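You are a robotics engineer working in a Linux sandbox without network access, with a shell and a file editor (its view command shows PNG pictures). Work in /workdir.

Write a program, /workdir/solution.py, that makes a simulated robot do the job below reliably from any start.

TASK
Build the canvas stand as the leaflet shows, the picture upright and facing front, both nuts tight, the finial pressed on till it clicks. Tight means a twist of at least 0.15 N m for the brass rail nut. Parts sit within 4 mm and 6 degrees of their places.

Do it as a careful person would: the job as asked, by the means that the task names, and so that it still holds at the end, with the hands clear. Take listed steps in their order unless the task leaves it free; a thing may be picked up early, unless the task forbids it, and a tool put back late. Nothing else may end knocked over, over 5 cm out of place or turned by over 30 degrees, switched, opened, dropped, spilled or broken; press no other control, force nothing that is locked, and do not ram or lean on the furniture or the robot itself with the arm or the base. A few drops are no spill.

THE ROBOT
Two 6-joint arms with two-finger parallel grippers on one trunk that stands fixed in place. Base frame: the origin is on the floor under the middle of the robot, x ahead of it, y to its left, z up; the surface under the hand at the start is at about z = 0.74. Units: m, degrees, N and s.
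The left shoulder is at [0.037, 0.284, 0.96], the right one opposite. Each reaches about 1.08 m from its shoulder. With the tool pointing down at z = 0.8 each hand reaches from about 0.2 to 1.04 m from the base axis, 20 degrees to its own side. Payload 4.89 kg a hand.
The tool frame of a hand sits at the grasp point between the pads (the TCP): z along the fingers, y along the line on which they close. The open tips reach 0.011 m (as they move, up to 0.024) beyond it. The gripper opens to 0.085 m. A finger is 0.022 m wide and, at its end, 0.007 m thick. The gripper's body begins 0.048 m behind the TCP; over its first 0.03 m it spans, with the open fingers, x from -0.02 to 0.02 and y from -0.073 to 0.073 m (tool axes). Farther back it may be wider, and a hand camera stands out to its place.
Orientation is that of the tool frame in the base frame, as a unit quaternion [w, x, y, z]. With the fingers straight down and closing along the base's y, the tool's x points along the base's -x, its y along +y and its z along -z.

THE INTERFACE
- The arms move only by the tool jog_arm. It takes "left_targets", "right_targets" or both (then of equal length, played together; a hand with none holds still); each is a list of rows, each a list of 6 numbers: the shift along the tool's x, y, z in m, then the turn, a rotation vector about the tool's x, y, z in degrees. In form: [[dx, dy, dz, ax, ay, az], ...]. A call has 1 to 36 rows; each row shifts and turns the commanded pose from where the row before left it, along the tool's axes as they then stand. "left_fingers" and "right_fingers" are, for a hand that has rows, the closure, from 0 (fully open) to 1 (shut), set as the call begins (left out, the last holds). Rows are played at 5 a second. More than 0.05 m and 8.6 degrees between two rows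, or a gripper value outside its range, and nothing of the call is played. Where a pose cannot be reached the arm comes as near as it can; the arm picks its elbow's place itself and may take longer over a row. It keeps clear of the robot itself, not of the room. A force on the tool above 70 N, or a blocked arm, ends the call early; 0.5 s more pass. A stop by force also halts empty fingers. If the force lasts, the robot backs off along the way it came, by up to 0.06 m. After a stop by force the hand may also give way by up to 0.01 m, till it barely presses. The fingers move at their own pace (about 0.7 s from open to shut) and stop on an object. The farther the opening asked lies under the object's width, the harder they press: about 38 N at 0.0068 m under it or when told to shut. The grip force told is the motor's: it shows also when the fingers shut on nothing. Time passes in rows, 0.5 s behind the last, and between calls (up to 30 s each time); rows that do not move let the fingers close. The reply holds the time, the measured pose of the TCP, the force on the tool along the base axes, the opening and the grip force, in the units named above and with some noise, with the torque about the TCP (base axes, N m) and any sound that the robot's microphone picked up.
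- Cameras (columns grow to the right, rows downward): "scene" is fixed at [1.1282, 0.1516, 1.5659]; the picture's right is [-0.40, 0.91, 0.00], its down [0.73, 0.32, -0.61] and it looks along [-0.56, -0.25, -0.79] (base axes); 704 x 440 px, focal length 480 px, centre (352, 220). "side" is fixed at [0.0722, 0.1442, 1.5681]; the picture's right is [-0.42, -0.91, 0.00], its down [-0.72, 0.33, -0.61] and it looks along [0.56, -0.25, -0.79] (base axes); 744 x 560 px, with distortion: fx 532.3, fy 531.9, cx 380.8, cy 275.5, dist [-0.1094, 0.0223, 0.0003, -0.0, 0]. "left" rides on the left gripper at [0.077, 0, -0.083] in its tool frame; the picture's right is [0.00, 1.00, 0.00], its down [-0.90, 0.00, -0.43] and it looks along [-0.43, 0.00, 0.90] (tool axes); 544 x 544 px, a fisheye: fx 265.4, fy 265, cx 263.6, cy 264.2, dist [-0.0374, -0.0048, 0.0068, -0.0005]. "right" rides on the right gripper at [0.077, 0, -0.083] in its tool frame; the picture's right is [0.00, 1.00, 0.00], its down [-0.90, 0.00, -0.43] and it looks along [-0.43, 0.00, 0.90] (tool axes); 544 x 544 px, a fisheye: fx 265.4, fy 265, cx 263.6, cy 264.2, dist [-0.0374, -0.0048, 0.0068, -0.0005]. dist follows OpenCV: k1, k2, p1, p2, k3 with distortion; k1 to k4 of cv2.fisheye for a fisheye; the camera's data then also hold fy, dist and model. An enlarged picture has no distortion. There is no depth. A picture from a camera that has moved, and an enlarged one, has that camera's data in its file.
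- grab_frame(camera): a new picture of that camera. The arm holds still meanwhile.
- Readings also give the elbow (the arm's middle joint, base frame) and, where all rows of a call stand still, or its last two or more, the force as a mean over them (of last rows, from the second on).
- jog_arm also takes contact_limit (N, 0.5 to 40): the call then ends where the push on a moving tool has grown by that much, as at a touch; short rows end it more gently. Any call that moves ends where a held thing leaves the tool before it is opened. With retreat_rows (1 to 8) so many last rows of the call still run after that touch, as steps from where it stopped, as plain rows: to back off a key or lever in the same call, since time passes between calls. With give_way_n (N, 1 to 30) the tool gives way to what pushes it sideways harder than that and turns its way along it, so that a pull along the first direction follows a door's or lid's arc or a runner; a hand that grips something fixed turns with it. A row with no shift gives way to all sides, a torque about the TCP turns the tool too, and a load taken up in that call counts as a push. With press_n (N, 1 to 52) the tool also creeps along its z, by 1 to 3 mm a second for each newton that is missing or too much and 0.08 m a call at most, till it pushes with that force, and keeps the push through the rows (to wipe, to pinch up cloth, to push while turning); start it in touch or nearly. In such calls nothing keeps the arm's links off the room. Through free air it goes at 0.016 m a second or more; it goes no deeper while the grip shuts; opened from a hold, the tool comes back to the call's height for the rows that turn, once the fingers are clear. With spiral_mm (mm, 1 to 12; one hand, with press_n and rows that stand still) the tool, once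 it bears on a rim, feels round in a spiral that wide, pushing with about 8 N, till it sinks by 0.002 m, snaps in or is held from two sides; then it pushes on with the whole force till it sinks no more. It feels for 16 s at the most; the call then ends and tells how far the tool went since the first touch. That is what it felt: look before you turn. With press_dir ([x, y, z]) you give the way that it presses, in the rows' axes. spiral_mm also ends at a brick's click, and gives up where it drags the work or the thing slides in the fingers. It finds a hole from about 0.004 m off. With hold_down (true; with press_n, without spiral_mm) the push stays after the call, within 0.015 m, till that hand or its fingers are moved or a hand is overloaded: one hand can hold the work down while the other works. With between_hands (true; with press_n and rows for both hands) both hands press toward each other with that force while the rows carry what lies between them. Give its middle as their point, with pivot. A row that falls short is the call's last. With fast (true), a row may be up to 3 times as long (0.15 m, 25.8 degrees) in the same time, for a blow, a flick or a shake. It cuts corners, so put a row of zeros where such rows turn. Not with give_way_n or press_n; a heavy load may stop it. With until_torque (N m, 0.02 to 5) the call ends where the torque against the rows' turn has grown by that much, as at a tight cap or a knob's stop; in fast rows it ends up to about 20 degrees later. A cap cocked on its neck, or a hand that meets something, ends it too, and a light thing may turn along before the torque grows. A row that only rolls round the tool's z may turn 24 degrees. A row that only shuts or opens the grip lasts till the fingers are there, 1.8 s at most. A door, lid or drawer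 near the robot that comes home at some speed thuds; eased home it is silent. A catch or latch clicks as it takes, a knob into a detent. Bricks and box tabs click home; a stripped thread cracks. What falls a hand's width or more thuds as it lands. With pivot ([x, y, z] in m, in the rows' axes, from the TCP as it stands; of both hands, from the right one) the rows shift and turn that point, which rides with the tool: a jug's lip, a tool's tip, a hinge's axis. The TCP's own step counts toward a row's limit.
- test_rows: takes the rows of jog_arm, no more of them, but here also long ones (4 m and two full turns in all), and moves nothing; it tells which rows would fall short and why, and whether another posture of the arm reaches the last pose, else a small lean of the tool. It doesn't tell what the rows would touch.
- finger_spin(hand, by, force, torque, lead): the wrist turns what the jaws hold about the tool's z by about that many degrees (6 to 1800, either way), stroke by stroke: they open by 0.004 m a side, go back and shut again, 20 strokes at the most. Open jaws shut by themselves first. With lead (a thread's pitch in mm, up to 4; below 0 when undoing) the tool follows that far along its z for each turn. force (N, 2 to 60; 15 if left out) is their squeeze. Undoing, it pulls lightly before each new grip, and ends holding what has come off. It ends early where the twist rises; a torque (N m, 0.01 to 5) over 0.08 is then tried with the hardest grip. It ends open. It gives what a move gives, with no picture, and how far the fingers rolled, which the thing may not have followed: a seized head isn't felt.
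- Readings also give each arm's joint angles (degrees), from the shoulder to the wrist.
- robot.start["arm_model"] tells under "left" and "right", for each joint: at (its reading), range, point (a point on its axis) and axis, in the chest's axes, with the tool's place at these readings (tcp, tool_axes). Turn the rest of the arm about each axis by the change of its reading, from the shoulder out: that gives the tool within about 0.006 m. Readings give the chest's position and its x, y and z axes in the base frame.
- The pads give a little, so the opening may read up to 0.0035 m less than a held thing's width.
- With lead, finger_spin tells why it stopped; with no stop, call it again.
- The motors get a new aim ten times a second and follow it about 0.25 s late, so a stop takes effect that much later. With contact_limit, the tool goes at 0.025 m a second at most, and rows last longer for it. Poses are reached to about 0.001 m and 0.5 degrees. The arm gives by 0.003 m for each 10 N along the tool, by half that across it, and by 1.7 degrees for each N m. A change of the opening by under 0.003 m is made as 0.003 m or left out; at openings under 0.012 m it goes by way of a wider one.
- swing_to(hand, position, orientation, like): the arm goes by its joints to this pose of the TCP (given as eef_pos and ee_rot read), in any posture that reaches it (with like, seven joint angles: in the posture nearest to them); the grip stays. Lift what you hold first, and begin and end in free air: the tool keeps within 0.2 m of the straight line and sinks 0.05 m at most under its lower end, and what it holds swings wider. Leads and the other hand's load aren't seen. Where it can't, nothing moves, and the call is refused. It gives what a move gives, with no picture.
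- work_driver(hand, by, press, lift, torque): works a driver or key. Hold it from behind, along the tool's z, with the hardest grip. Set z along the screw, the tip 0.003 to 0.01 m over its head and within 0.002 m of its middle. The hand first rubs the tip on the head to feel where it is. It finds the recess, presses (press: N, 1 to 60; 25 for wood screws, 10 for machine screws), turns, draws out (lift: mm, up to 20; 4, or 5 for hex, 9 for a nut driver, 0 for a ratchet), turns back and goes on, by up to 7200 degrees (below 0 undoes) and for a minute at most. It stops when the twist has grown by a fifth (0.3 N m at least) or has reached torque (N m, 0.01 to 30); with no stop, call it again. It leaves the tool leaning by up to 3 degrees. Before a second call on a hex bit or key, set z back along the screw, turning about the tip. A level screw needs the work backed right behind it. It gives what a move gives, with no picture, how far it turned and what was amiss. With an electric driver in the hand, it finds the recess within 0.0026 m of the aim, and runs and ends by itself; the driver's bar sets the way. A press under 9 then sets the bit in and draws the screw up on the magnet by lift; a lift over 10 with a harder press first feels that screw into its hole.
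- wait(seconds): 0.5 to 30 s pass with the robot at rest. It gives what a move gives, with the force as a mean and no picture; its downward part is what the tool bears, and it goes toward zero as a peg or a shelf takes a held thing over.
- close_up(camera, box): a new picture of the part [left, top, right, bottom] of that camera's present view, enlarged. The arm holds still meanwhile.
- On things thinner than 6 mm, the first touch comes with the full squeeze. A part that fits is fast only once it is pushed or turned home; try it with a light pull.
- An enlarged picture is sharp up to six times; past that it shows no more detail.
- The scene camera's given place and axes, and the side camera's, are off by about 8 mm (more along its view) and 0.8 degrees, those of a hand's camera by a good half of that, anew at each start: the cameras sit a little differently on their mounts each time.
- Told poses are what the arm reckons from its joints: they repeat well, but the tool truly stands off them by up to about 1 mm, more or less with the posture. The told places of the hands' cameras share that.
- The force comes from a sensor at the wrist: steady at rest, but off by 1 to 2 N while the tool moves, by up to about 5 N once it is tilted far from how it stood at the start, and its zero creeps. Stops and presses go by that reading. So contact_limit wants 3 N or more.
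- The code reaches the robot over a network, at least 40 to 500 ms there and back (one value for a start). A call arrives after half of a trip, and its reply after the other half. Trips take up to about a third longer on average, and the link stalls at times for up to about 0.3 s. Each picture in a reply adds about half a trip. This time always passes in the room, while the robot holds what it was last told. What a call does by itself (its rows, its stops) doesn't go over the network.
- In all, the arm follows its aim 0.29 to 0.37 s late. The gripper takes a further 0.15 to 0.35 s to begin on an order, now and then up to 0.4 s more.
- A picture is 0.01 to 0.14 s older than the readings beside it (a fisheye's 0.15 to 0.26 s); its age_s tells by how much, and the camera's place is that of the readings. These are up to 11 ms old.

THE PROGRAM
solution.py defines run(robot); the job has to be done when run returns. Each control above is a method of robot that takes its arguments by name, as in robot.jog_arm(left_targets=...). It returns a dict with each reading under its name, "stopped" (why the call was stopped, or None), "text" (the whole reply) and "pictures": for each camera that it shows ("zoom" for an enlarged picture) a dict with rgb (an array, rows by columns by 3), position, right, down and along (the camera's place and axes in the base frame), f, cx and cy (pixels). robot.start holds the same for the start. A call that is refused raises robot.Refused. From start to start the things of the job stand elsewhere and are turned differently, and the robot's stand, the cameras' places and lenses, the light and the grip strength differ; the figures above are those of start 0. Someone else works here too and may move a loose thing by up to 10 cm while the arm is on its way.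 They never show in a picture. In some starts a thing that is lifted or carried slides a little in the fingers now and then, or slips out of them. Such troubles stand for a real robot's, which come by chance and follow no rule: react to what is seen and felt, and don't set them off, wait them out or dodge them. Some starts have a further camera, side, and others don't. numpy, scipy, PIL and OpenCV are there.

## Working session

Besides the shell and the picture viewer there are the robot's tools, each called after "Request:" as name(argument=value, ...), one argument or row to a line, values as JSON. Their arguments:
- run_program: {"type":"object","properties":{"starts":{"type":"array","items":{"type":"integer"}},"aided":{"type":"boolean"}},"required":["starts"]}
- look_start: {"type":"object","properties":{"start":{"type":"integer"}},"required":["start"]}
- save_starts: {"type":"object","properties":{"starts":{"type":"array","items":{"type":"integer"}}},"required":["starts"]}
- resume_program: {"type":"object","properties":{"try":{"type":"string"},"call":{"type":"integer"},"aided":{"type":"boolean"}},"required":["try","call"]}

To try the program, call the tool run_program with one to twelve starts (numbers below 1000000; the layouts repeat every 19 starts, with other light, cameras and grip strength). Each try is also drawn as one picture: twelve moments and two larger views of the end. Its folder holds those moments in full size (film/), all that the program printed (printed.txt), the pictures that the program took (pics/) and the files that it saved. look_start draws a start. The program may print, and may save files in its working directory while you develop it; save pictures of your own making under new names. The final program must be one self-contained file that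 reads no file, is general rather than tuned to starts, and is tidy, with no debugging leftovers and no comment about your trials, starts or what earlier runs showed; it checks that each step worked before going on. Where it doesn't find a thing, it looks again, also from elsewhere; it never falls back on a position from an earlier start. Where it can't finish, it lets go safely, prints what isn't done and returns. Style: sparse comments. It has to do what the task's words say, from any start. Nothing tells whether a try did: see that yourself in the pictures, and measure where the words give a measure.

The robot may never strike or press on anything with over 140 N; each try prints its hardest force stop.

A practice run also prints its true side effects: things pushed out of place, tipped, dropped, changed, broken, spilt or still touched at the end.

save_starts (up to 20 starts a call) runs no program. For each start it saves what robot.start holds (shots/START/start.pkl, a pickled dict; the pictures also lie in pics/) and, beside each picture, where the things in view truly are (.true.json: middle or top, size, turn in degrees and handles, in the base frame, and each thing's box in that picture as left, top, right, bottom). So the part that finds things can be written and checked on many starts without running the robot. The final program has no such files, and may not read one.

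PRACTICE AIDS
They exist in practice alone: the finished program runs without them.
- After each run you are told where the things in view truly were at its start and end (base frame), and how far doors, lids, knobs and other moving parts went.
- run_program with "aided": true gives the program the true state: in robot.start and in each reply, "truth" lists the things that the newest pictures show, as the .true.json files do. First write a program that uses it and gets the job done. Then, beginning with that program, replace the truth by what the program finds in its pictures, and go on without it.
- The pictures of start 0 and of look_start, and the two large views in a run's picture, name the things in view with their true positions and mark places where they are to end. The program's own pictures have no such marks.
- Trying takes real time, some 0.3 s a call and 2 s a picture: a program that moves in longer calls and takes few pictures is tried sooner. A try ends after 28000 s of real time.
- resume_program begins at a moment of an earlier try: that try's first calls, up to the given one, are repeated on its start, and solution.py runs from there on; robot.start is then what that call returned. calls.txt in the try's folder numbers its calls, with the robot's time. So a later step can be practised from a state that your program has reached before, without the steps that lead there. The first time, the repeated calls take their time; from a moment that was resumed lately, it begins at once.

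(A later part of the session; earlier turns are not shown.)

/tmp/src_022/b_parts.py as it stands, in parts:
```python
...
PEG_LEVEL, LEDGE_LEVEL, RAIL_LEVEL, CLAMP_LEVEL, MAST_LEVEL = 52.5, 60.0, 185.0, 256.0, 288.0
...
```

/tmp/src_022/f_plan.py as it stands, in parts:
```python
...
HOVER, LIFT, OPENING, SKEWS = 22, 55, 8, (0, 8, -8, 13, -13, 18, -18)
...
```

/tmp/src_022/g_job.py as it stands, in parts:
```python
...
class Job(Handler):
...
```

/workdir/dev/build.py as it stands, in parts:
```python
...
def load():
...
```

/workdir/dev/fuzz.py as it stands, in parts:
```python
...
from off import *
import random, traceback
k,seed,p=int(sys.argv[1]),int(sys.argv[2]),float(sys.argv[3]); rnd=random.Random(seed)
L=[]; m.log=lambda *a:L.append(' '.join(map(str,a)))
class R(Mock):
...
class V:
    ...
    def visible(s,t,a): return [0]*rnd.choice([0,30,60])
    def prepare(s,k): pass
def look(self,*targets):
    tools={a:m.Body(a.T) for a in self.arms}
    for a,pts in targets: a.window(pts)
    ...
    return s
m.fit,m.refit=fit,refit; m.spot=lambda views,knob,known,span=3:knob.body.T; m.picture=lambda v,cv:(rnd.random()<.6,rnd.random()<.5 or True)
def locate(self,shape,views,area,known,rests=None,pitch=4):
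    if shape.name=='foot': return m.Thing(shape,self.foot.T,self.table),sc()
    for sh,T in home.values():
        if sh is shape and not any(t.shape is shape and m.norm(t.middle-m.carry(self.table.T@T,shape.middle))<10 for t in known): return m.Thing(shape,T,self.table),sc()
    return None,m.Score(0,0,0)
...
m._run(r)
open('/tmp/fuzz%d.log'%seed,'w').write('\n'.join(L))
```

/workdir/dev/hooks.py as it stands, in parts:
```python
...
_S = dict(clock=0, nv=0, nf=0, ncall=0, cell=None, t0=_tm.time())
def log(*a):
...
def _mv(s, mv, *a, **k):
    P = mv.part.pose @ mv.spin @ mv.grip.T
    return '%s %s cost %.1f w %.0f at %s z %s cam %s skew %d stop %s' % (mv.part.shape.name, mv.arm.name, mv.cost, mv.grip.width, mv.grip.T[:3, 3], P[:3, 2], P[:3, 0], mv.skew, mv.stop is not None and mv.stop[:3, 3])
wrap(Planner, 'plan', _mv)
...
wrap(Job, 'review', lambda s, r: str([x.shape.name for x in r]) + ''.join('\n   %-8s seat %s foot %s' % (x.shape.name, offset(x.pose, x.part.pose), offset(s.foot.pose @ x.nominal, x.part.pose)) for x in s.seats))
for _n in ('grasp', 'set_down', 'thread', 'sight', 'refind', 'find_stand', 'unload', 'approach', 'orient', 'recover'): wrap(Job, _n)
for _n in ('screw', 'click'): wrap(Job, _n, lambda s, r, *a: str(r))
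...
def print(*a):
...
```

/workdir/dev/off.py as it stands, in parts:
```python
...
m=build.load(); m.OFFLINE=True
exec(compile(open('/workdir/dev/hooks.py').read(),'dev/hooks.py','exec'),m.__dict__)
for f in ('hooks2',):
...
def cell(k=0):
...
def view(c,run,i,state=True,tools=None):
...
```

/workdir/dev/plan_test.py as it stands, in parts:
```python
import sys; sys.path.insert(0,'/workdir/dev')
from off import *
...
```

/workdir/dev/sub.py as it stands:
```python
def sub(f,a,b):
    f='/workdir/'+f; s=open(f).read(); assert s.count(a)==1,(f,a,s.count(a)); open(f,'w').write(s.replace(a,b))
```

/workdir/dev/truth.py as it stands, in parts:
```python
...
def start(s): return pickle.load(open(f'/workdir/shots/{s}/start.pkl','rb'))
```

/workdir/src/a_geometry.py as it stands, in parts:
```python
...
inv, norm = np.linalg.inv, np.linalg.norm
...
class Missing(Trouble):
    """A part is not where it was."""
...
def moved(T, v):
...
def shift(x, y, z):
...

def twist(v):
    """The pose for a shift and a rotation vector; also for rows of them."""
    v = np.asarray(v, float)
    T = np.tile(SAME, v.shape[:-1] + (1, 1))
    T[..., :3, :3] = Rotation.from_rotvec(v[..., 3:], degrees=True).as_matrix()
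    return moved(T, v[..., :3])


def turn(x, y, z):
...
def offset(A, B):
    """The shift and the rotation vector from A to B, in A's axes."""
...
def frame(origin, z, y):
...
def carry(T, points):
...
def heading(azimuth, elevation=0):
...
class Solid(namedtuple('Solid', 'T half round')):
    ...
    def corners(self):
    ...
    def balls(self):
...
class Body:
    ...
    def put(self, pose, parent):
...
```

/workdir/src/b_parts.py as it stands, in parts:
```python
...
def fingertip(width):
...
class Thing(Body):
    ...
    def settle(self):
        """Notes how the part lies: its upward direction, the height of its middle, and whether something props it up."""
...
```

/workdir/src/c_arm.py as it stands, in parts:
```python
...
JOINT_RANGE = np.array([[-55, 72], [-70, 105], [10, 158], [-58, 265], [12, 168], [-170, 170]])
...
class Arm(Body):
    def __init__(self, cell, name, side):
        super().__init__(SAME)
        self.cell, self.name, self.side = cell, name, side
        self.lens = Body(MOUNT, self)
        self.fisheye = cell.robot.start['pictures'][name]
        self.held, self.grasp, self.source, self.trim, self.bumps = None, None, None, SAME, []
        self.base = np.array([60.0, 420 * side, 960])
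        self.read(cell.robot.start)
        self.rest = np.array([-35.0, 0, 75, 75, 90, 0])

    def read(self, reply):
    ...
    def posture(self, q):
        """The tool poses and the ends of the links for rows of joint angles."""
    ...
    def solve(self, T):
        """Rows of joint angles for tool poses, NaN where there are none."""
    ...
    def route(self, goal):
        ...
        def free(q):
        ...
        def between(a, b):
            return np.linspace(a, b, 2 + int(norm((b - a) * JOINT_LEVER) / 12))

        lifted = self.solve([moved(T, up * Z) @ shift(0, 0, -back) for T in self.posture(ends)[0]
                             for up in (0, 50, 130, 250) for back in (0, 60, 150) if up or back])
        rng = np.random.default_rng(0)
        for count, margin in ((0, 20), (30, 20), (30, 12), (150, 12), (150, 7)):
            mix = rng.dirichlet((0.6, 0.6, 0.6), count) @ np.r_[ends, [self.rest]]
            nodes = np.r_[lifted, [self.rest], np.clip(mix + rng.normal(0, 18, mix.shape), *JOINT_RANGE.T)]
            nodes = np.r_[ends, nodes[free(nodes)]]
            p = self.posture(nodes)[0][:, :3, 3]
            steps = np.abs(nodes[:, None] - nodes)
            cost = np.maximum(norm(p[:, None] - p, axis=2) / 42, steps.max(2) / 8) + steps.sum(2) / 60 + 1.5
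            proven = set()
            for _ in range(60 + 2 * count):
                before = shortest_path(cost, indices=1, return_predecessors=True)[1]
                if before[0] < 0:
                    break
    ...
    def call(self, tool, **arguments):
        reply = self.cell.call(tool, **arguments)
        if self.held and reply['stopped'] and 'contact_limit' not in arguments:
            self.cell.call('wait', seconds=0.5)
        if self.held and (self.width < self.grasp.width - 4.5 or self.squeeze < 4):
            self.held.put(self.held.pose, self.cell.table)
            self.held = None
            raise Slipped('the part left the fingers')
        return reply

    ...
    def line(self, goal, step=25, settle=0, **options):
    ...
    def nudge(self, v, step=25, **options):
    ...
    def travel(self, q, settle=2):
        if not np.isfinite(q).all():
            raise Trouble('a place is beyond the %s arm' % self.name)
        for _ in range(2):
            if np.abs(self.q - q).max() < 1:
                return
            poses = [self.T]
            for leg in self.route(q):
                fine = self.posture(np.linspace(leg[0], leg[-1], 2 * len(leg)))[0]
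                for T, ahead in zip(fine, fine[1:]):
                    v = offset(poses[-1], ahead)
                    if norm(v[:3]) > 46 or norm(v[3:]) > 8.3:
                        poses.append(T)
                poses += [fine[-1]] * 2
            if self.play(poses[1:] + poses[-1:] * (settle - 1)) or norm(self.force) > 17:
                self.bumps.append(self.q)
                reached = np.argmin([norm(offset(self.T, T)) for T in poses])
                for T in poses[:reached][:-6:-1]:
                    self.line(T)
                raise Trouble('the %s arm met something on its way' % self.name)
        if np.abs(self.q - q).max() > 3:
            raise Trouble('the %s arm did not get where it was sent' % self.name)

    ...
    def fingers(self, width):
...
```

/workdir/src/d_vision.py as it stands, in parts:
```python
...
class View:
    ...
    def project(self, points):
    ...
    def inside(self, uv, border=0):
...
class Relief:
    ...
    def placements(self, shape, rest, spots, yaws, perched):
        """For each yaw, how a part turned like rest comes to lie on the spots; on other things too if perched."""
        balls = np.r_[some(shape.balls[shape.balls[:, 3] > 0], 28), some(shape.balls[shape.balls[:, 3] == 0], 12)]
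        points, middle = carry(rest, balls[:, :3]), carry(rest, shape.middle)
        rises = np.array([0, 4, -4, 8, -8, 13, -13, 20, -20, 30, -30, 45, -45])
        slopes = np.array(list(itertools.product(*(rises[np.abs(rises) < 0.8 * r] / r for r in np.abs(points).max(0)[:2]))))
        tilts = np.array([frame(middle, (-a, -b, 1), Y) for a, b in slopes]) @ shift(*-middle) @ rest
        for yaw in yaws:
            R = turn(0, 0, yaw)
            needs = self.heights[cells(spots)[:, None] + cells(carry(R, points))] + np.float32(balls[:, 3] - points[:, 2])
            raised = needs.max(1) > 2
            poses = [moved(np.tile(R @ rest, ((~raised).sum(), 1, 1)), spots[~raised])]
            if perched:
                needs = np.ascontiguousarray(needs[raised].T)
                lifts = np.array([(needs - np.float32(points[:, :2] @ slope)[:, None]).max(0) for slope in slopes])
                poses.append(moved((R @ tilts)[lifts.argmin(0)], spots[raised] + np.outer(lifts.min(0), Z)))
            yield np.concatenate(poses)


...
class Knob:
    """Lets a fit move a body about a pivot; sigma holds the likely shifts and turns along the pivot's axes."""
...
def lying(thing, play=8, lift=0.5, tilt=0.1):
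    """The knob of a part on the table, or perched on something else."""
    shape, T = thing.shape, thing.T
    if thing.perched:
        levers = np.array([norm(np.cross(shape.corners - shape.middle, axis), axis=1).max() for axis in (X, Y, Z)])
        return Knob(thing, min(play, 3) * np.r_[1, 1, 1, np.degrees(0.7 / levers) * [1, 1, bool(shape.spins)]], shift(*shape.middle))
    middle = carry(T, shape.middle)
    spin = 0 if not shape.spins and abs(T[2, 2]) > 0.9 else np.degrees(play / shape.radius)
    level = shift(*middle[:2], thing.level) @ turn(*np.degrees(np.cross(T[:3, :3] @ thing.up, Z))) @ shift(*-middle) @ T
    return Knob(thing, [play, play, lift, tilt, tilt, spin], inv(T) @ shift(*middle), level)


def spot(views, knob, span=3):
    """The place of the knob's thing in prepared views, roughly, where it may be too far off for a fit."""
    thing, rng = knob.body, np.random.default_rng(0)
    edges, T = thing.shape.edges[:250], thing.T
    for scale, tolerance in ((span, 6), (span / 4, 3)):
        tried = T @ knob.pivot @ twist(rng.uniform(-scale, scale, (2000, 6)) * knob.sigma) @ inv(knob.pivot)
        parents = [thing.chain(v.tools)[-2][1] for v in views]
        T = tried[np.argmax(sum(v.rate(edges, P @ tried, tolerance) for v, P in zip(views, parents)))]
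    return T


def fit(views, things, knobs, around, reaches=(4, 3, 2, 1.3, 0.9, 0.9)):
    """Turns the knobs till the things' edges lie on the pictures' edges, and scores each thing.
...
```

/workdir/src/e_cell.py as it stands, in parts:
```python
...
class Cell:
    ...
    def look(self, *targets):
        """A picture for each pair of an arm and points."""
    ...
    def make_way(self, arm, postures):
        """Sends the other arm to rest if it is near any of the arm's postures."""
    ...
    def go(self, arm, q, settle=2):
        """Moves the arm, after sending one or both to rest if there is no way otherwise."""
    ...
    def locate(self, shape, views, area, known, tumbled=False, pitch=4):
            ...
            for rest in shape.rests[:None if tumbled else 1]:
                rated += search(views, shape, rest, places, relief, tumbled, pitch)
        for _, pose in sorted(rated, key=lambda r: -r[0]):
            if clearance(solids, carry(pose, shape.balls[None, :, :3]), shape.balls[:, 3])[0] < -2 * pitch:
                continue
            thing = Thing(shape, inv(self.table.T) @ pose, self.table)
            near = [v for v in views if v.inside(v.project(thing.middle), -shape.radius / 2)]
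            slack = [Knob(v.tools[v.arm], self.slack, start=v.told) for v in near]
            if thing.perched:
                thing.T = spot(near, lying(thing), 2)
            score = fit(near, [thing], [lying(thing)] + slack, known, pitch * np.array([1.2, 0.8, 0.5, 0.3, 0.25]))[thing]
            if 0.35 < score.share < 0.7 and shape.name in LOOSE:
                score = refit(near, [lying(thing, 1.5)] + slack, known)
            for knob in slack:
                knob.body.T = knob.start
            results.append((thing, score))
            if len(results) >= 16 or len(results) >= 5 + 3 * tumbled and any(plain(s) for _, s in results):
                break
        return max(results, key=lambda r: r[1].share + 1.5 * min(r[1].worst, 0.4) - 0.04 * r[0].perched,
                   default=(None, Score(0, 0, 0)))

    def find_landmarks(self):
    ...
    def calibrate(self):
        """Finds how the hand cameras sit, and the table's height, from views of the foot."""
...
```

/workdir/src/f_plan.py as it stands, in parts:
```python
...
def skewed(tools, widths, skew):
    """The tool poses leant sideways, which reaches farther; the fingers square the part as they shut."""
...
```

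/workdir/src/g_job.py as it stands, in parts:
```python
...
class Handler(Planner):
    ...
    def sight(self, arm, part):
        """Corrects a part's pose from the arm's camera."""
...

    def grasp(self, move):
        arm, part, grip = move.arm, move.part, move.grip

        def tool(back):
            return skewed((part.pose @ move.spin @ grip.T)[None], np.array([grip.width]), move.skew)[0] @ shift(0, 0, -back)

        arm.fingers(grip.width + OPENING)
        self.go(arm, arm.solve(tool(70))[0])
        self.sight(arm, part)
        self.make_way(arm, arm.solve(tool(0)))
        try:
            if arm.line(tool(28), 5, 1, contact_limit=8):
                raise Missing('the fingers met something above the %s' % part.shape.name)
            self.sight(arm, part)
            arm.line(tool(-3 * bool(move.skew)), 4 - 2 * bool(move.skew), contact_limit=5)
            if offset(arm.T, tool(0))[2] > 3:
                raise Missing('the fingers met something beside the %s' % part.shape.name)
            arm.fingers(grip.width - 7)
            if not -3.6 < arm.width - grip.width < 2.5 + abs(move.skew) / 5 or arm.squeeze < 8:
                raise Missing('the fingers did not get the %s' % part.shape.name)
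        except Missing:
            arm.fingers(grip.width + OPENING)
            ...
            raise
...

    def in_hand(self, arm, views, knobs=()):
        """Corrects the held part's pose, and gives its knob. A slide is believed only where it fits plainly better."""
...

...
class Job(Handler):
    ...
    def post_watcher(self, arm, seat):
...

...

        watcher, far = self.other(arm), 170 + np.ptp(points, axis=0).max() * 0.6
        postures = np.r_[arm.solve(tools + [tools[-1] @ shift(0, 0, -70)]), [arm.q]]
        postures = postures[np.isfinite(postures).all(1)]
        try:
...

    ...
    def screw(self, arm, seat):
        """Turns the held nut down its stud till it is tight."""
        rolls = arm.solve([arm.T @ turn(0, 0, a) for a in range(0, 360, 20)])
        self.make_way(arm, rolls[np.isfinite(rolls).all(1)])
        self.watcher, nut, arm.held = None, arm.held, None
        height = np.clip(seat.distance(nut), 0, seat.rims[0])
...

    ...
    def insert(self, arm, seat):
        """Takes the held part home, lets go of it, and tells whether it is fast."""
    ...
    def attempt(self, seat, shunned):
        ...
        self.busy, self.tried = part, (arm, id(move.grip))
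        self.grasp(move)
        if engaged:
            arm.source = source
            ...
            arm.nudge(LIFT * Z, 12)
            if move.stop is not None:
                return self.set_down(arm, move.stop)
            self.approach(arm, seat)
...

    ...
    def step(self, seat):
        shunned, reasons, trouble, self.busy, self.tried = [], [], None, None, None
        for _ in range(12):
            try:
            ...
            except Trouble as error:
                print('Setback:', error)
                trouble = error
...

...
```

```bash
cd /workdir && for r in runs/02[12]_*; do echo "$r: $(grep -c '!! route' $r/log.txt) noway; $(grep 'PRINT' $r/log.txt | sed 's/.* c\([0-9]*\) PRINT/c\1/; s/Setback: //; s/the part left the fingers/SLIP/' | cut -c1-60 | tr '\n' ';' | cut -c1-420)"; done
```

```text
runs/021_start100: 0 noway; c176 SLIP;c193 SLIP;c383 SLIP;c613 The canvas stand is built.;
runs/021_start101: 1 noway; c213 no free way for the left arm;c444 no canvas was found;c478 no canvas was found;c512 no canvas was found;c546 no canvas was found;c546 Stopped: the canvas could not be fitted. Not fitted: ca;
runs/021_start95: 0 noway; c538 The canvas stand is built.;
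runs/021_start96: 8 noway; c301 no free way for the left arm;c316 no free way for the left arm;c332 SLIP;c346 no free way for the left arm;c361 no free way for the left arm;c361 Stopped: the nut could not be fitted. Not fitted: nut, ;
runs/021_start97: 0 noway; c228 the rail is not where it was;c542 The canvas stand is built.;
runs/021_start99: 0 noway; c191 SLIP;c568 The canvas stand is built.;
runs/022_start103: 0 noway; c241 the rail is not where it was;c545 The canvas stand is built.;
runs/022_start104: 1 noway; c105 SLIP;c446 the pot is not where it was;c511 The canvas stand is built.;
runs/022_start106: 0 noway; c517 The canvas stand is built.;
runs/022_start107: 0 noway; c257 SLIP;c311 no grip gets the nut to its place;c313 no grip gets the nut to its place;c314 no grip gets the nut to its place;c315 no grip gets the nut to its place;c315 Stopped: the nut could not be fitted. Not fitted: nut, ;
runs/022_start108: 1 noway; c283 SLIP;c405 SLIP;c536 no nut was found;c568 no nut was found;c600 no nut was found;c632 no nut was found;c632 Stopped: the nut could not be fitted. Not fitted: nut, ;
runs/022_start109: 0 noway; c522 The canvas stand is built.;
runs/022_start111: 1 noway; c343 no free way for the right arm;c574 The canvas stand is built.;
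runs/022_start112: 0 noway; c419 the clamp is not where it was;c531 The canvas stand is built.;
runs/022_start113: 0 noway; c60 Stopped: no canvas was found. Not fitted: ledge, mast, r;
runs/022_start115: 0 noway; c94 SLIP;c117 the upright is not where it was;c185 no upright was found;c218 no upright was found;c251 no upright was found;c285 no upright was found;c285 Stopped: the upright could not be fitted. Not fitted: u;
runs/022_start120: 0 noway; c147 SLIP;c227 SLIP;c561 The canvas stand is built.;
runs/022_start129: 0 noway; c44 the upright is not where it was;c174 SLIP;c361 SLIP;c409 the canvas is not where it was;c476 no canvas was found;c508 no canvas was found;c527 the canvas is not where it was;c594 no canvas was found;c761 The canvas stand is built.;
```

```bash
cd /workdir && for r in 104 108 111; do grep -n -B4 -A4 '!! route' runs/022_start$r/log.txt | cut -c1-170; echo; done
```

```text
800- 868.8 c304    jog_arm l 36 d [ -99.4 -102.3 -259.5]  -> [ 525.5 -197.4 1067.3] F [0.7 1.4 0. ] M [-0.17, 0.12, 0.01] w 25.2/25 
801- 870.8 c305    jog_arm l 5 d [ 0.   8.7 49.2]  -> [ 526.  -197.9 1017.3] F [0.2 1.4 0.3] M [-0.18, 0.04, 0.02] w 25.2/25 
802- 870.8 c305 travel left 0.2s
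803- 870.8 c305 vantage right [ 24. -21. 155. 195. 103. -58.] 2.1s
804: 870.8 c305 !! route NoWay no free way for the right arm
805- 870.8 c305 !! travel NoWay no free way for the right arm
806- 889.5 c306    jog_arm l 1 d [ 0.4 -1.  -0.1]  -> [ 526.3 -196.6 1017.1] F [0.1 1.4 0.1] M [-0.18, 0.03, 0.01] w 25.2/26 
807- 889.5 c307 view 112 left f 502.8 eye [ 605.9 -212.6 1098.3] faint 2.8 cam-tcp [-0.  -0.5 -0.3]
808- 889.5 c307 fit 153 views [112] nut(0.80 1.00 35) 0.0s

1333-1141.6 c478    jog_arm r 8 d [-0.6 -0.2 28. ] {'contact_limit': 5} -> [502.6 -14.3 768.1] F [-0.4  0.7  1.5] M [-0.08, -0.07, 0.02] w 33.7/0 
1334-1143.1 c479    jog_arm r 1 d [0 0 0] {'right_fingers': 0.7742690058479532} -> [502.7 -14.3 768.3] F [-0.5  0.9  1.3] M [-0.1, -0.08, 0.02] w 25.5/18 
1335-1143.1 c479 grasp  0.2s
1336-1145.0 c480    jog_arm r 5 d [  0.2   0.2 -55. ]  -> [503.8 -14.6 823.4] F [-0.6  0.2 -0.3] M [-0.04, -0.09, 0.0] w 25.5/18 
1337:1145.0 c480 !! route NoWay no free way for the right arm
1338-1145.0 c480 !! travel NoWay no free way for the right arm
1339-1145.0 c480 route left 1 legs 0.0s
1340-1154.9 c481    jog_arm l 18 d [-503.3  342.5  -50.3]  -> [ 529.5  584.1 1244.7] F [-0.8  0.  -0.2] M [-0.01, -0.1, -0.01] w 33.7/0 
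1341-1154.9 c481 travel left 0.0s

871- 905.9 c341 measure True seat->part [-0.95  0.82 14.93 -0.38 -0.56 -0.21] slid [-1.1 -0.1  0.7  0.1  0.3  0. ] foot [ 625.3 -126.8    0.2] 0.2s
872- 907.7 c342    jog_arm l 2 d [-1.4 -0.6  2. ]  -> [ 548.  -204.   997.4] F [-0.3 -0.2 -0.1] M [0.03, -0.05, -0.01] w 26.6/20 
873- 910.4 c343    jog_arm l 9 d [-0.1  0.1  8.1] {'contact_limit': 4} -> [ 547.4 -202.9  991.4] F [-0.4 -0.1  0.3] M [0.02, -0.08, 0.0] w 26.6/20 stopped in row 9 (left 
874- 910.4 c343 thread  0.2s
875: 910.4 c343 !! route NoWay no free way for the right arm
876- 910.4 c343 !! travel NoWay no free way for the right arm
877- 910.4 c343 !! screw NoWay no free way for the right arm
878- 910.4 c343 PRINT Setback: no free way for the right arm
879- 942.5 c344    jog_arm l 7 d [  0.2  -0.2 -26. ] {'contact_limit': 15} -> [ 547.5 -207.8 1016.6] F [-0.2  0.5 -0.8] M [-0.04, 0.0, -0.02] w 26.6/19 
```

```bash
cd /workdir && cat > /tmp/e5.py <<'EOF'
import sys; sys.path.insert(0,'/workdir/dev')
from sub import sub
# route
sub('src/c_arm.py','''            nodes = np.r_[lifted, [self.rest], np.clip(mix + rng.normal(0, 18, mix.shape), *JOINT_RANGE.T)]
''','''            near = moved(self.posture(ends)[0][:, None] @ twist(rng.normal(0, (70, 70, 70, 18, 18, 30), (count, 6))), 60 * Z)
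            nodes = np.r_[lifted, self.trail[-10:], [self.rest], self.solve(near), np.clip(rng.normal(mix, 18), *JOINT_RANGE.T)]
''')
sub('src/c_arm.py','''        self.rest = np.array([-35.0, 0, 75, 75, 90, 0])
''','''        self.rest, self.trail = np.array([-35.0, 0, 75, 75, 90, 0]), [self.q]
''')
sub('src/c_arm.py','''                poses += [fine[-1]] * 2
''','''                poses += [fine[-1]] * 2
                self.trail.append(leg[0])
''')
# watcher
sub('src/g_job.py','''        postures = np.r_[arm.solve(tools + [tools[-1] @ shift(0, 0, -70)]), [arm.q]]
''','''        rolled = [tools[0] @ turn(0, 0, a) for a in range(30, 360, 30) if seat.shape.name == 'nut']
        postures = np.r_[arm.solve(tools + rolled + [tools[-1] @ shift(0, 0, -70)]), [arm.q]]
''')
sub('src/g_job.py','''        rolls = arm.solve([arm.T @ turn(0, 0, a) for a in range(0, 360, 20)])
        self.make_way(arm, rolls[np.isfinite(rolls).all(1)])
''','')
# perched
sub('src/d_vision.py','''    """The knob of a part on the table, or perched on something else."""
    shape, T = thing.shape, thing.T
    if thing.perched:
        levers = np.array([norm(np.cross(shape.corners - shape.middle, axis), axis=1).max() for axis in (X, Y, Z)])
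        return Knob(thing, min(play, 3) * np.r_[1, 1, 1, np.degrees(0.7 / levers) * [1, 1, bool(shape.spins)]], shift(*shape.middle))
''','''    """The knob of a part that goes on lying as it does."""
    shape, T = thing.shape, thing.T
''')
sub('src/d_vision.py','''def spot(views''','''def propped(thing, play=3):
    """The knob of a part that lies on something else."""
    shape = thing.shape
    levers = np.array([norm(np.cross(shape.corners - shape.middle, axis), axis=1).max() for axis in (X, Y, Z)])
    return Knob(thing, play * np.r_[1, 1, 1, np.degrees(0.7 / levers) * [1, 1, bool(shape.spins)]], shift(*shape.middle))


def spot(views''')
sub('src/e_cell.py','''            if thing.perched:
                thing.T = spot(near, lying(thing), 2)
            score = fit(near, [thing], [lying(thing)] + slack, known''','''            free = propped if thing.perched else lying
            if thing.perched:
                thing.T = spot(near, free(thing), 2)
            score = fit(near, [thing], [free(thing)] + slack, known''')
sub('src/e_cell.py','''[lying(thing, 1.5)] + slack, known)
''','''[free(thing, 1.5)] + slack, known)
            if thing.perched:
                thing.settle()
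''')
# handler
s=open('/workdir/src/g_job.py').read()
i,j=s.index('    def grasp('),s.index('    def in_hand(')
s=s[:i]+'''    def reach_for(self, move, opening):
        """Brings the fingers close to the part, and gives the tool pose for the grip."""
        arm, part = move.arm, move.part

        def tool():
            return skewed((part.pose @ move.spin @ move.grip.T)[None], np.array([move.grip.width]), move.skew)[0]

        arm.fingers(opening)
        self.go(arm, arm.solve(backed(tool(), 70))[0])
        self.sight(arm, part)
        self.make_way(arm, arm.solve(tool()))
        try:
            if arm.line(backed(tool(), 28), 5, 1, contact_limit=8):
                raise Missing('the fingers met something above the %s' % part.shape.name)
            self.sight(arm, part)
        except Missing:
            arm.line(backed(tool(), 70), 12)
            raise
        return tool()

    def grasp(self, move):
        arm, part, grip = move.arm, move.part, move.grip
        tool = self.reach_for(move, grip.width + OPENING)
        arm.line(backed(tool, -3 * bool(move.skew)), 4 - 2 * bool(move.skew), contact_limit=5)
        if offset(arm.T, tool)[2] < 3:
            arm.fingers(grip.width - 7)
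        if not -3.6 < arm.width - grip.width < 2.5 + abs(move.skew) / 5 or arm.squeeze < 8:
            arm.fingers(grip.width + OPENING)
            arm.line(backed(tool, 70), 12)
            raise Missing('the fingers did not get the %s' % part.shape.name)
        arm.held, arm.grasp, arm.source = part, grip, part.pose @ move.spin
        part.T, part.parent = inv(grip.T), arm

    def drag(self, move):
        arm, part = move.arm, move.part
        way = (move.stop - part.pose)[:3, 3]
        tool = self.reach_for(move, 0)
        arm.line(moved(tool, 8 * Z), 5, contact_limit=8)
        arm.nudge(-14 * Z, 2, contact_limit=4)
        arm.nudge(way, 4, press_n=10, press_dir=(-arm.T[2, :3]).tolist())
        part.put(moved(part.pose, (arm.T - tool)[:3, 3] * [1, 1, 0]), self.table)
        arm.line(backed(moved(arm.T, 10 * Z), 50), 12, 1)
        arm.fingers(40)
        self.sight(arm, part)

    def rake(self, arm, part, start, way, distance):
        mast = arm.held
        self.go(arm, arm.solve(moved(start, LIFT * Z) @ inv(mast.T))[0])
        self.in_hand(arm, self.look((arm, carry(mast.pose, mast.shape.corners))))
        self.make_way(arm, arm.solve(moved(start, distance * way) @ inv(mast.T)))
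        arm.line(start @ inv(mast.T), 5, contact_limit=3.5)
        before = arm.T
        arm.nudge((distance + RAKE_GAP / 2) * way, 5, contact_limit=8)
        part.put(moved(part.pose, max((arm.T - before)[:3, 3] @ way - RAKE_GAP / 2, 0) * way), self.table)
        arm.nudge(LIFT * Z - 10 * way, 12)

'''+s[j:]
open('/workdir/src/g_job.py','w').write(s)
sub('src/a_geometry.py','def twist(v):','''def backed(T, distance):
    return T @ shift(0, 0, -distance)


def twist(v):''')
sub('src/g_job.py','''        self.grasp(move)
        if engaged:''','''        if not move.grip.width:
            return self.drag(move)
        self.grasp(move)
        if engaged:''')
sub('src/g_job.py','''            if move.stop is not None:
''','''            if move.stroke:
                self.rake(arm, *move.stroke)
            if move.stop is not None:
''')
sub('src/g_job.py','for _ in range(12):','for _ in range(16):')
EOF
python3 /tmp/e5.py && grep -n "shift(0, 0, -" src/*.py | cut -c1-190
```

```text
src/a_geometry.py:51:    return T @ shift(0, 0, -distance)
src/b_parts.py:141:            self.rests.append(shift(0, 0, -carry(T, self.corners)[:, 2].min()) @ T)
src/c_arm.py:126:        lifted = self.solve([moved(T, up * Z) @ shift(0, 0, -back) for T in self.posture(ends)[0]
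src/e_cell.py:237:                    self.things.append(Thing(SHAPES['block'], thing.T @ shift(0, 0, -8), self.table))
src/f_plan.py:99:        stops += [(tools @ shift(0, 0, -d), OPENING) for d in (0, 20, 45, 70)]
src/f_plan.py:197:        tools = tools @ shift(0, 0, -fingertip(0))
src/f_plan.py:214:            starts = np.array([frame(tip, -heading(azimuth + a, slope), Z) @ turn(0, 0, roll) @ shift(0, 0, -mast.shape.corners[:, 2].max())
src/g_job.py:104:        arm.line(arm.T @ shift(0, 0, -70), 12, 1)
src/g_job.py:182:        postures = np.r_[arm.solve(tools + rolled + [tools[-1] @ shift(0, 0, -70)]), [arm.q]]
src/g_job.py:276:            arm.line(above @ shift(0, 0, -30), 12)
src/g_job.py:405:            if arm.room(arm.solve(arm.T @ shift(0, 0, -60)), arm.outline(), self.obstacles(part))[0] > 0:
src/g_job.py:406:                arm.line(arm.T @ shift(0, 0, -60), 12)
```

```bash
cd /workdir && cat > /tmp/e6.py <<'EOF'
import sys; sys.path.insert(0,'/workdir/dev')
from sub import sub
sub('src/c_arm.py',"moved(T, up * Z) @ shift(0, 0, -back)","backed(moved(T, up * Z), back)")
sub('src/f_plan.py',"(tools @ shift(0, 0, -d), OPENING)","(backed(tools, d), OPENING)")
sub('src/f_plan.py',"tools = tools @ shift(0, 0, -fingertip(0))","tools = backed(tools, fingertip(0))")
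sub('src/f_plan.py',"frame(tip, -heading(azimuth + a, slope), Z) @ turn(0, 0, roll) @ shift(0, 0, -mast.shape.corners[:, 2].max())","backed(frame(tip, -heading(azimuth + a, slope), Z) @ turn(0, 0, roll), MAST_LEVEL + 10)")
sub('src/g_job.py',"arm.line(arm.T @ shift(0, 0, -70), 12, 1)","arm.line(backed(arm.T, 70), 12, 1)")
sub('src/g_job.py',"[tools[-1] @ shift(0, 0, -70)]","[backed(tools[-1], 70)]")
sub('src/g_job.py',"above @ shift(0, 0, -30)","backed(above, 30)")
sub('src/g_job.py',"arm.solve(arm.T @ shift(0, 0, -60))","arm.solve(backed(arm.T, 60))")
sub('src/g_job.py',"arm.line(arm.T @ shift(0, 0, -60), 12)","arm.line(backed(arm.T, 60), 12)")
sub('dev/fuzz.py',"m.spot=lambda views,knob,known,span=3","m.spot=lambda views,knob,span=3")
sub('dev/fuzz.py',"known,rests=None,pitch=4)","known,tumbled=False,pitch=4)")
sub('dev/hooks.py',"'approach', 'orient', 'recover')","'approach', 'orient', 'recover', 'drag', 'rake')")
sub('dev/hooks.py',"mv.stop is not None and mv.stop[:3, 3])","mv.stop is not None and (carry(mv.stop, mv.part.shape.middle), mv.stop[2, :3], mv.stroke and mv.stroke[2:]))")
EOF
python3 /tmp/e6.py; cat > /tmp/t10.py <<'EOF'
import sys,glob; sys.path.insert(0,'/workdir/dev')
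from off import *
lg=m.log; m.log=lambda *a:(lg(*a) if a[0] in('locate',) else None)
for run in sys.argv[1:]:
    c=cell(0); view(c,run,0); n=[0]
    def inspect(*a,**k):
        v=view(c,run,n[0],False); n[0]+=1; return v
    c.inspect=inspect; t=time.time()
    c.find_landmarks(); c.calibrate()
    d=pickle.load(open(f'runs/{run}/v012.pkl','rb'))['state']
    print(run,'%.0fs'%(time.time()-t),'foot',m.offset(d['things'][0]['T'],c.foot.T),'lens',[m.offset(e['lens'],a.lens.T) for a,e in zip(c.arms,d['arms'])])
EOF
(python3 /tmp/t10.py 022_start103 022_start104 022_start106 022_start107 022_start108 022_start109 2>&1 | tail -30 > /tmp/a.txt &  python3 /tmp/t10.py 022_start111 022_start112 022_start113 022_start115 022_start120 022_start129 2>&1 | tail -30 > /tmp/b.txt; wait); cat /tmp/a.txt /tmp/b.txt | cut -c1-170
```

```text
   0.0 c2 locate foot [0] (0.71 0.64 331) [569.6 -71.4 767.2] [-0.99, -0.13, -0.0] [0. 0. 1.] 5.8s
   0.0 c3 locate leaflet [1] (0.00 0.00 0) None None None 0.3s
   0.0 c4 locate foot [2] (0.94 0.94 420) [574.5 -73.3 767.3] [-0.99, -0.13, 0.0] [0. 0. 1.] 1.3s
   0.0 c5 locate leaflet [3] (0.00 0.00 0) None None None 0.2s
   0.0 c6 locate foot [4] (0.85 0.79 385) [579.8 -79.8 767.3] [-0.99, -0.13, 0.0] [0. 0. 1.] 1.5s
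   0.0 c7 locate leaflet [5] (0.00 0.00 0) None None None 0.2s
   0.0 c8 locate foot [6] (0.91 0.89 441) [582.  -77.9 767.2] [-0.99, -0.13, 0.0] [0. 0. 1.] 1.7s
   0.0 c9 locate leaflet [7] (0.00 0.00 0) None None None 0.2s
   0.0 c10 locate foot [8] (0.95 0.93 408) [574.3 -73.9 767.3] [-0.99, -0.12, 0.0] [0. 0. 1.] 1.4s
   0.0 c11 locate leaflet [9] (0.00 0.00 0) None None None 0.2s
Traceback (most recent call last):
  File "/tmp/t10.py", line 9, in <module>
    c.find_landmarks(); c.calibrate()
    ~~~~~~~~~~~~~~~~^^
  File "src/e_cell.py", line 168, in find_landmarks
    raise Trouble('the foot and the leaflet were not found')
sol.Trouble: the foot and the leaflet were not found
   0.0 c2 locate foot [0] (0.77 0.71 359) [ 628.6 -120.1  767. ] [-1.0, -0.08, -0.0] [0. 0. 1.] 5.5s
   0.0 c3 locate leaflet [1] (0.00 0.00 0) None None None 0.4s
   0.0 c4 locate foot [2] (0.94 0.93 432) [ 625.3 -126.9  767.3] [-1.0, -0.09, -0.0] [0. 0. 1.] 1.3s
   0.0 c5 locate leaflet [3] (0.00 0.00 0) None None None 0.2s
   0.0 c6 locate foot [4] (0.94 0.93 455) [ 626.8 -124.2  767.3] [-1.0, -0.09, 0.0] [0. 0. 1.] 1.5s
   0.0 c7 locate leaflet [5] (0.00 0.00 0) None None None 0.2s
   0.0 c8 locate foot [6] (0.83 0.83 379) [ 624.9 -126.2  767.3] [-1.0, -0.09, 0.0] [0. 0. 1.] 1.8s
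   0.0 c9 locate leaflet [7] (0.00 0.00 0) None None None 0.2s
   0.0 c10 locate foot [8] (0.96 0.96 422) [ 621.8 -122.8  767. ] [-1.0, -0.08, -0.0] [0. 0. 1.] 1.2s
   0.0 c11 locate leaflet [9] (0.00 0.00 0) None None None 0.2s
Traceback (most recent call last):
  File "/tmp/t10.py", line 9, in <module>
    c.find_landmarks(); c.calibrate()
    ~~~~~~~~~~~~~~~~^^
  File "src/e_cell.py", line 168, in find_landmarks
    raise Trouble('the foot and the leaflet were not found')
sol.Trouble: the foot and the leaflet were not found
```

```bash
cd /workdir && python3 - <<'EOF'
import sys; sys.path.insert(0,'/workdir/dev')
from sub import sub
sub('src/d_vision.py',"+ np.float32(balls[:, 3] - points[:, 2])","- np.float32(points[:, 2] - balls[:, 3]).clip(0)")
EOF
(python3 /tmp/t10.py 022_start103 022_start104 022_start106 022_start107 022_start108 022_start109 2>&1 | tail -30 > /tmp/a.txt &  python3 /tmp/t10.py 022_start111 022_start112 022_start113 022_start115 022_start120 022_start129 2>&1 | tail -30 > /tmp/b.txt; wait); cat /tmp/a.txt /tmp/b.txt | cut -c1-150
```

```text
   0.0 c2 locate foot [0] (0.71 0.64 331) [569.6 -71.4 767.2] [-0.99, -0.13, -0.0] [0. 0. 1.] 6.3s
   0.0 c3 locate leaflet [1] (0.62 0.51 124) [ 591.8 -295.8  863.1] [-1.0, -0.0, 0.0] [0. 0. 1.] 1.7s
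022_start103 15s foot [-0. -0. -0.  0. -0.  0.] lens [array([-0., -0., -0., -0.,  0., -0.]), array([ 0., -0., -0., -0., -0., -0.])]
   0.0 c15 locate foot [0] (0.73 0.64 339) [ 603.8 -130.2  767.3] [-1.0, 0.06, -0.0] [0. 0. 1.] 6.2s
   0.0 c16 locate leaflet [1] (0.62 0.47 140) [ 593.1 -347.3  863.3] [-1.0, 0.0, 0.0] [0. 0. 1.] 1.6s
022_start104 13s foot [-0. -0.  0.  0. -0.  0.] lens [array([-0.,  0.,  0.,  0.,  0., -0.]), array([ 0.,  0.,  0.,  0., -0., -0.])]
   0.0 c28 locate foot [0] (0.76 0.70 308) [ 662.  -105.1  767.2] [-1.0, -0.04, -0.0] [0. 0. 1.] 6.1s
   0.0 c29 locate leaflet [1] (0.61 0.42 131) [ 650.1 -341.2  863.2] [-1.0, -0.01, -0.0] [0. 0. 1.] 1.6s
022_start106 12s foot [ 0.  0. -0. -0.  0.  0.] lens [array([-0., -0., -0., -0.,  0., -0.]), array([ 0.,  0., -0.,  0., -0.,  0.])]
   0.0 c41 locate foot [0] (0.79 0.72 320) [548.9 -87.  767.2] [-1.0, -0.03, -0.0] [0. 0. 1.] 6.7s
   0.0 c42 locate leaflet [1] (0.67 0.63 150) [ 549.4 -291.7  863.2] [-1.0, 0.01, 0.0] [0. 0. 1.] 1.8s
022_start107 13s foot [ 0. -0. -0. -0. -0.  0.] lens [array([ 0., -0., -0., -0., -0., -0.]), array([-0., -0., -0., -0.,  0., -0.])]
   0.0 c54 locate foot [0] (0.81 0.70 328) [644.9   0.4 767.3] [-1.0, -0.02, -0.0] [0. 0. 1.] 6.4s
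   0.0 c55 locate leaflet [1] (0.67 0.56 144) [ 648.3 -238.5  863.5] [-1.0, 0.0, 0.0] [0. 0. 1.] 1.7s
022_start108 14s foot [ 0. -0.  0. -0. -0.  0.] lens [array([ 0.,  0., -0.,  0.,  0., -0.]), array([ 0.,  0., -0.,  0.,  0., -0.])]
   0.0 c67 locate foot [0] (0.83 0.71 386) [629.6  -8.4 767.3] [1.0, 0.05, 0.0] [0. 0. 1.] 6.4s
   0.0 c68 locate leaflet [1] (0.70 0.62 151) [ 656.  -235.2  863.5] [-1.0, 0.0, 0.0] [0. 0. 1.] 1.6s
022_start109 13s foot [-0.  0.  0. -0. -0. -0.] lens [array([-0., -0.,  0., -0.,  0.,  0.]), array([ 0., -0.,  0., -0., -0.,  0.])]
   0.0 c2 locate foot [0] (0.77 0.71 359) [ 628.6 -120.1  767. ] [-1.0, -0.08, -0.0] [0. 0. 1.] 6.4s
   0.0 c3 locate leaflet [1] (0.66 0.50 143) [ 650.7 -336.9  862.9] [-1.0, -0.0, -0.0] [0. 0. 1.] 1.7s
022_start111 15s foot [-0. -0.  0. -0. -0.  0.] lens [array([ 0.,  0., -0.,  0., -0., -0.]), array([ 0., -0.,  0., -0.,  0., -0.])]
   0.0 c15 locate foot [0] (0.81 0.75 380) [605.3 -86.5 767.2] [1.0, -0.07, 0.0] [0. 0. 1.] 5.8s
   0.0 c16 locate leaflet [1] (0.76 0.75 169) [ 601.8 -293.7  863.4] [-1.0, 0.01, 0.0] [0. 0. 1.] 1.4s
022_start112 11s foot [-0. -0.  0. -0.  0. -0.] lens [array([-0.,  0.,  0.,  0.,  0.,  0.]), array([-0., -0.,  0., -0.,  0.,  0.])]
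   0.0 c28 locate foot [0] (0.85 0.79 343) [657.7 -18.7 767.5] [-1.0, -0.03, -0.0] [0. 0. 1.] 6.4s
   0.0 c29 locate leaflet [1] (0.71 0.46 135) [ 542.5 -254.7  863.7] [-1.0, 0.01, -0.0] [0. 0. 1.] 1.8s
022_start113 13s foot [-0.  0. -0. -0. -0.  0.] lens [array([-0., -0.,  0., -0.,  0., -0.]), array([-0.,  0.,  0.,  0.,  0., -0.])]
   0.0 c41 locate foot [0] (0.91 0.86 422) [ 641.3 -159.4  767.3] [-1.0, 0.09, 0.0] [0. 0. 1.] 5.8s
   0.0 c42 locate leaflet [1] (0.74 0.64 130) [ 640.  -394.5  863.4] [-1.0, -0.0, 0.0] [0. 0. 1.] 1.9s
022_start115 12s foot [-0.  0.  0. -0.  0. -0.] lens [array([ 0., -0., -0., -0., -0.,  0.]), array([-0., -0., -0., -0.,  0.,  0.])]
   0.0 c54 locate foot [0] (0.77 0.68 310) [646.6 -18.1 767.2] [-1.0, 0.0, -0.0] [0. 0. 1.] 7.2s
   0.0 c55 locate leaflet [1] (0.62 0.56 133) [ 651.6 -239.8  863.2] [-1.0, 0.01, 0.0] [0. 0. 1.] 1.7s
022_start120 15s foot [-0. -0.  0.  0. -0.  0.] lens [array([ 0., -0.,  0.,  0., -0., -0.]), array([ 0.,  0.,  0.,  0., -0., -0.])]
   0.0 c67 locate foot [0] (0.83 0.77 386) [ 554.1 -129.8  767.3] [-1.0, -0.05, 0.0] [0. 0. 1.] 6.3s
   0.0 c68 locate leaflet [1] (0.73 0.60 164) [ 544.5 -341.   863.4] [-1.0, -0.01, 0.0] [0. 0. 1.] 1.7s
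022_start129 13s foot [ 0. -0.  0. -0.  0. -0.] lens [array([-0., -0., -0., -0.,  0.,  0.]), array([ 0.,  0., -0.,  0., -0.,  0.])]
```

```bash
cd /workdir && cat > dev/drops.py <<'EOF'
# ---- dev: forced drops, to practise recoveries
_DP = globals().get('DROP', 0.25); _SPARE = globals().get('SPARE', ('canvas',))
_g0 = Job.grasp
def _grasp(self, move):
    _g0(self, move)
    rng = _S.setdefault('rng', np.random.default_rng(int(self.robot.start['pictures']['left']['rgb'].sum() + 1000 * abs(self.foot.T[0, 3]))))
    seen = _S.setdefault('dropped', [])
    key = next(i for i, s in enumerate(self.seats) if not s.part)
    _S['drop'] = None
    if key not in seen and move.part.shape.name not in _SPARE and not move.stroke and move.part.parent is not self.foot:
        seen.append(key)
        if rng.random() < (_DP[move.part.shape.name] if isinstance(_DP, dict) else _DP): _S['drop'] = int(rng.integers(2, 30))
Job.grasp = _grasp
_p0 = Arm.play
def _play(self, poses, **options):
    if self.held and _S.get('drop') is not None and not options:
        if _S['drop'] < len(poses):
            i, _S['drop'] = _S['drop'], None
            if i: _p0(self, poses[:i])
            log('FORCED DROP', self.held.shape.name, self.held.middle)
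            _p0(self, (poses[i:] + poses[-1:] * 4)[:4], **{self.name + '_fingers': float(np.clip(1 - (self.width + 6) / 85.5, 0, 1))})
            return _p0(self, poses[i + 4:] or poses[-1:])
        _S['drop'] -= len(poses)
    return _p0(self, poses, **options)
Arm.play = _play
EOF
(timeout 500 python3 dev/fuzz.py 10 1 0 2>&1 | tail -22 > /tmp/a.txt & timeout 500 python3 dev/fuzz.py 3 2 0.1 2>&1 | tail -60 > /tmp/b.txt; wait); cat /tmp/a.txt /tmp/b.txt | cut -c1-150
```

```text
  done upright 4s
  done upright 3s
  done peg 11s
  done peg 6s
  done ledge 1s
  done rail 18s
  done nut 5s
   [9 c4] Setback: the upright is not where it was
   EXC   self.recover(seat, trouble)
    ~~~~~~~~~~~~^^^^^^^^^^^^^^^
  File "dev/hooks.py", line 84, in g
    try: r = f(self, *a, **k)
             ~^^^^^^^^^^^^^^^
  File "src/g_job.py", line 411, in recover
    self.refind(part)
    ~~~~~~~~~~~^^^^^^
AttributeError: 'V' object has no attribute 'inside'

   [14 c6] Stopped: 'V' object has no attribute 'inside'. Not fitted: upright, upright, peg, peg, ledge, rail, nut, nut, mast, canvas, clamp, pot, fin
```

```bash
cd /workdir && python3 - <<'EOF'
import sys; sys.path.insert(0,'/workdir/dev')
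from sub import sub
sub('dev/fuzz.py',"    def prepare(s,k): pass","    def prepare(s,k): pass\n    def project(s,p): return np.array(p)\n    def inside(s,p): return np.array([rnd.random()>.2])")
sub('dev/fuzz.py',"L=[]; m.log=lambda *a:L.append(' '.join(map(str,a)))","LF=open('/tmp/fuzz%d.log'%seed,'w'); m.log=lambda *a:print(*a,file=LF,flush=True)")
sub('dev/fuzz.py',"open('/tmp/fuzz%d.log'%seed,'w').write('\\n'.join(L))","")
EOF
(timeout 200 python3 dev/fuzz.py 10 1 0 2>&1 | tail -22 > /tmp/a.txt & timeout 200 python3 dev/fuzz.py 3 2 0.1 2>&1 | tail -60 > /tmp/b.txt; wait); cat /tmp/a.txt /tmp/b.txt | cut -c1-150; grep -v '^ *jog' /tmp/fuzz1.log | tail -20 | cut -c1-200
```

```text
  done upright 4s
  done upright 3s
  done peg 11s
  done peg 6s
  done ledge 1s
  done rail 20s
  done nut 5s
   [9 c4] Setback: the upright is not where it was
  done upright 20s
  done upright 3s
  done peg 13s
   [235 c91] Setback: the fingers did not get the peg
  done peg 30s
   [375 c143] Setback: the part left the fingers
  done ledge 2s
   [413 c161] Setback: the fingers did not get the rail
  done rail 57s
   [491 c190] Setback: the fingers met something above the nut
  done nut 14s
  done nut 7s
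  done mast 8s
   finger_spin r 1 d [0 0 0] {'hand': 'right', 'by': 900, 'force': 15, 'torque': 0.25, 'lead': 1} -> [ 782.  -186.3  985.7] F [0. 0. 0.] M [0.0, 0.0, 0.0] w 34.3/0 
   finger_spin r 1 d [0 0 0] {'hand': 'right', 'by': 900, 'force': 15, 'torque': 0.25, 'lead': 1} -> [ 782.  -186.3  985.7] F [0. 0. 0.] M [0.0, 0.0, 0.0] w 34.3/0 
screw False 0.0s
find_on_seat nut True seat->part [ 0. -0.  0.  0. -0. -0.] holds True 0.0s
regrip nut right cost 1.6 w 26 at [ 0.  0. 28.] z [-0.   0.2 -1. ] cam [-1.  -0.3 -0. ] skew 0 stop False 0.0s
travel right 0.0s
sight  0.0s
route left 1 legs 0.0s
travel left 0.0s
sight  0.0s
grasp  0.0s
vantage left [ 10.  54.  55. 108.  24.  90.] 2.2s
route left 1 legs 0.0s
travel left 0.0s
   finger_spin r 1 d [0 0 0] {'hand': 'right', 'by': 900, 'force': 15, 'torque': 0.25, 'lead': 1} -> [ 782.  -186.3  985.7] F [0. 0. 0.] M [0.0, 0.0, 0.0] w 26.3/30 
   finger_spin r 1 d [0 0 0] {'hand': 'right', 'by': 900, 'force': 15, 'torque': 0.25, 'lead': 1} -> [ 782.  -186.3  985.7] F [0. 0. 0.] M [0.0, 0.0, 0.0] w 26.3/30 
   finger_spin r 1 d [0 0 0] {'hand': 'right', 'by': 900, 'force': 15, 'torque': 0.25, 'lead': 1} -> [ 782.  -186.3  985.7] F [0. 0. 0.] M [0.0, 0.0, 0.0] w 26.3/30 
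   finger_spin r 1 d [0 0 0] {'hand': 'right', 'by': 900, 'force': 15, 'torque': 0.25, 'lead': 1} -> [ 782.  -186.3  985.7] F [0. 0. 0.] M [0.0, 0.0, 0.0] w 26.3/30 
screw True 0.0s
find_on_seat nut True seat->part [ 0. -0.  0.  0. -0. -0.] holds True 0.0s
```

```bash
cd /workdir && sed -i 's/^import random, traceback/import random, traceback, faulthandler; faulthandler.dump_traceback_later(int(os.environ.get("DUMP",9999)),exit=True)/' dev/fuzz.py && DUMP=90 python3 dev/fuzz.py 10 1 0 2>&1 | tail -32 | cut -c1-150; free -m
```

```text
  done upright 4s
  done upright 3s
  done peg 11s
  done peg 6s
  done ledge 1s
  done rail 18s
  done nut 5s
Timeout (0:01:30)!
Thread 0x00007f8fda4d6780 (most recent call first):
  File "src/a_geometry.py", line 172 in clearance
  File "src/c_arm.py", line 99 in room
  File "src/f_plan.py", line 111 in access
  File "src/f_plan.py", line 119 in grip_costs
  File "src/f_plan.py", line 138 in cheapest
  File "src/f_plan.py", line 172 in by_stop
  File "src/f_plan.py", line 237 in plan
  File "dev/hooks.py", line 84 in g
  File "src/g_job.py", line 372 in attempt
  File "src/g_job.py", line 422 in step
  File "/workdir/dev/fuzz.py", line 74 in step
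  File "src/g_job.py", line 449 in build
  File "dev/hooks.py", line 126 in _jbuild
  File "src/g_job.py", line 468 in run
  File "/workdir/dev/fuzz.py", line 78 in <module>
               total        used        free      shared  buff/cache   available
Mem:            3984         355        3302          13         575        3629
Swap:              0           0           0
```

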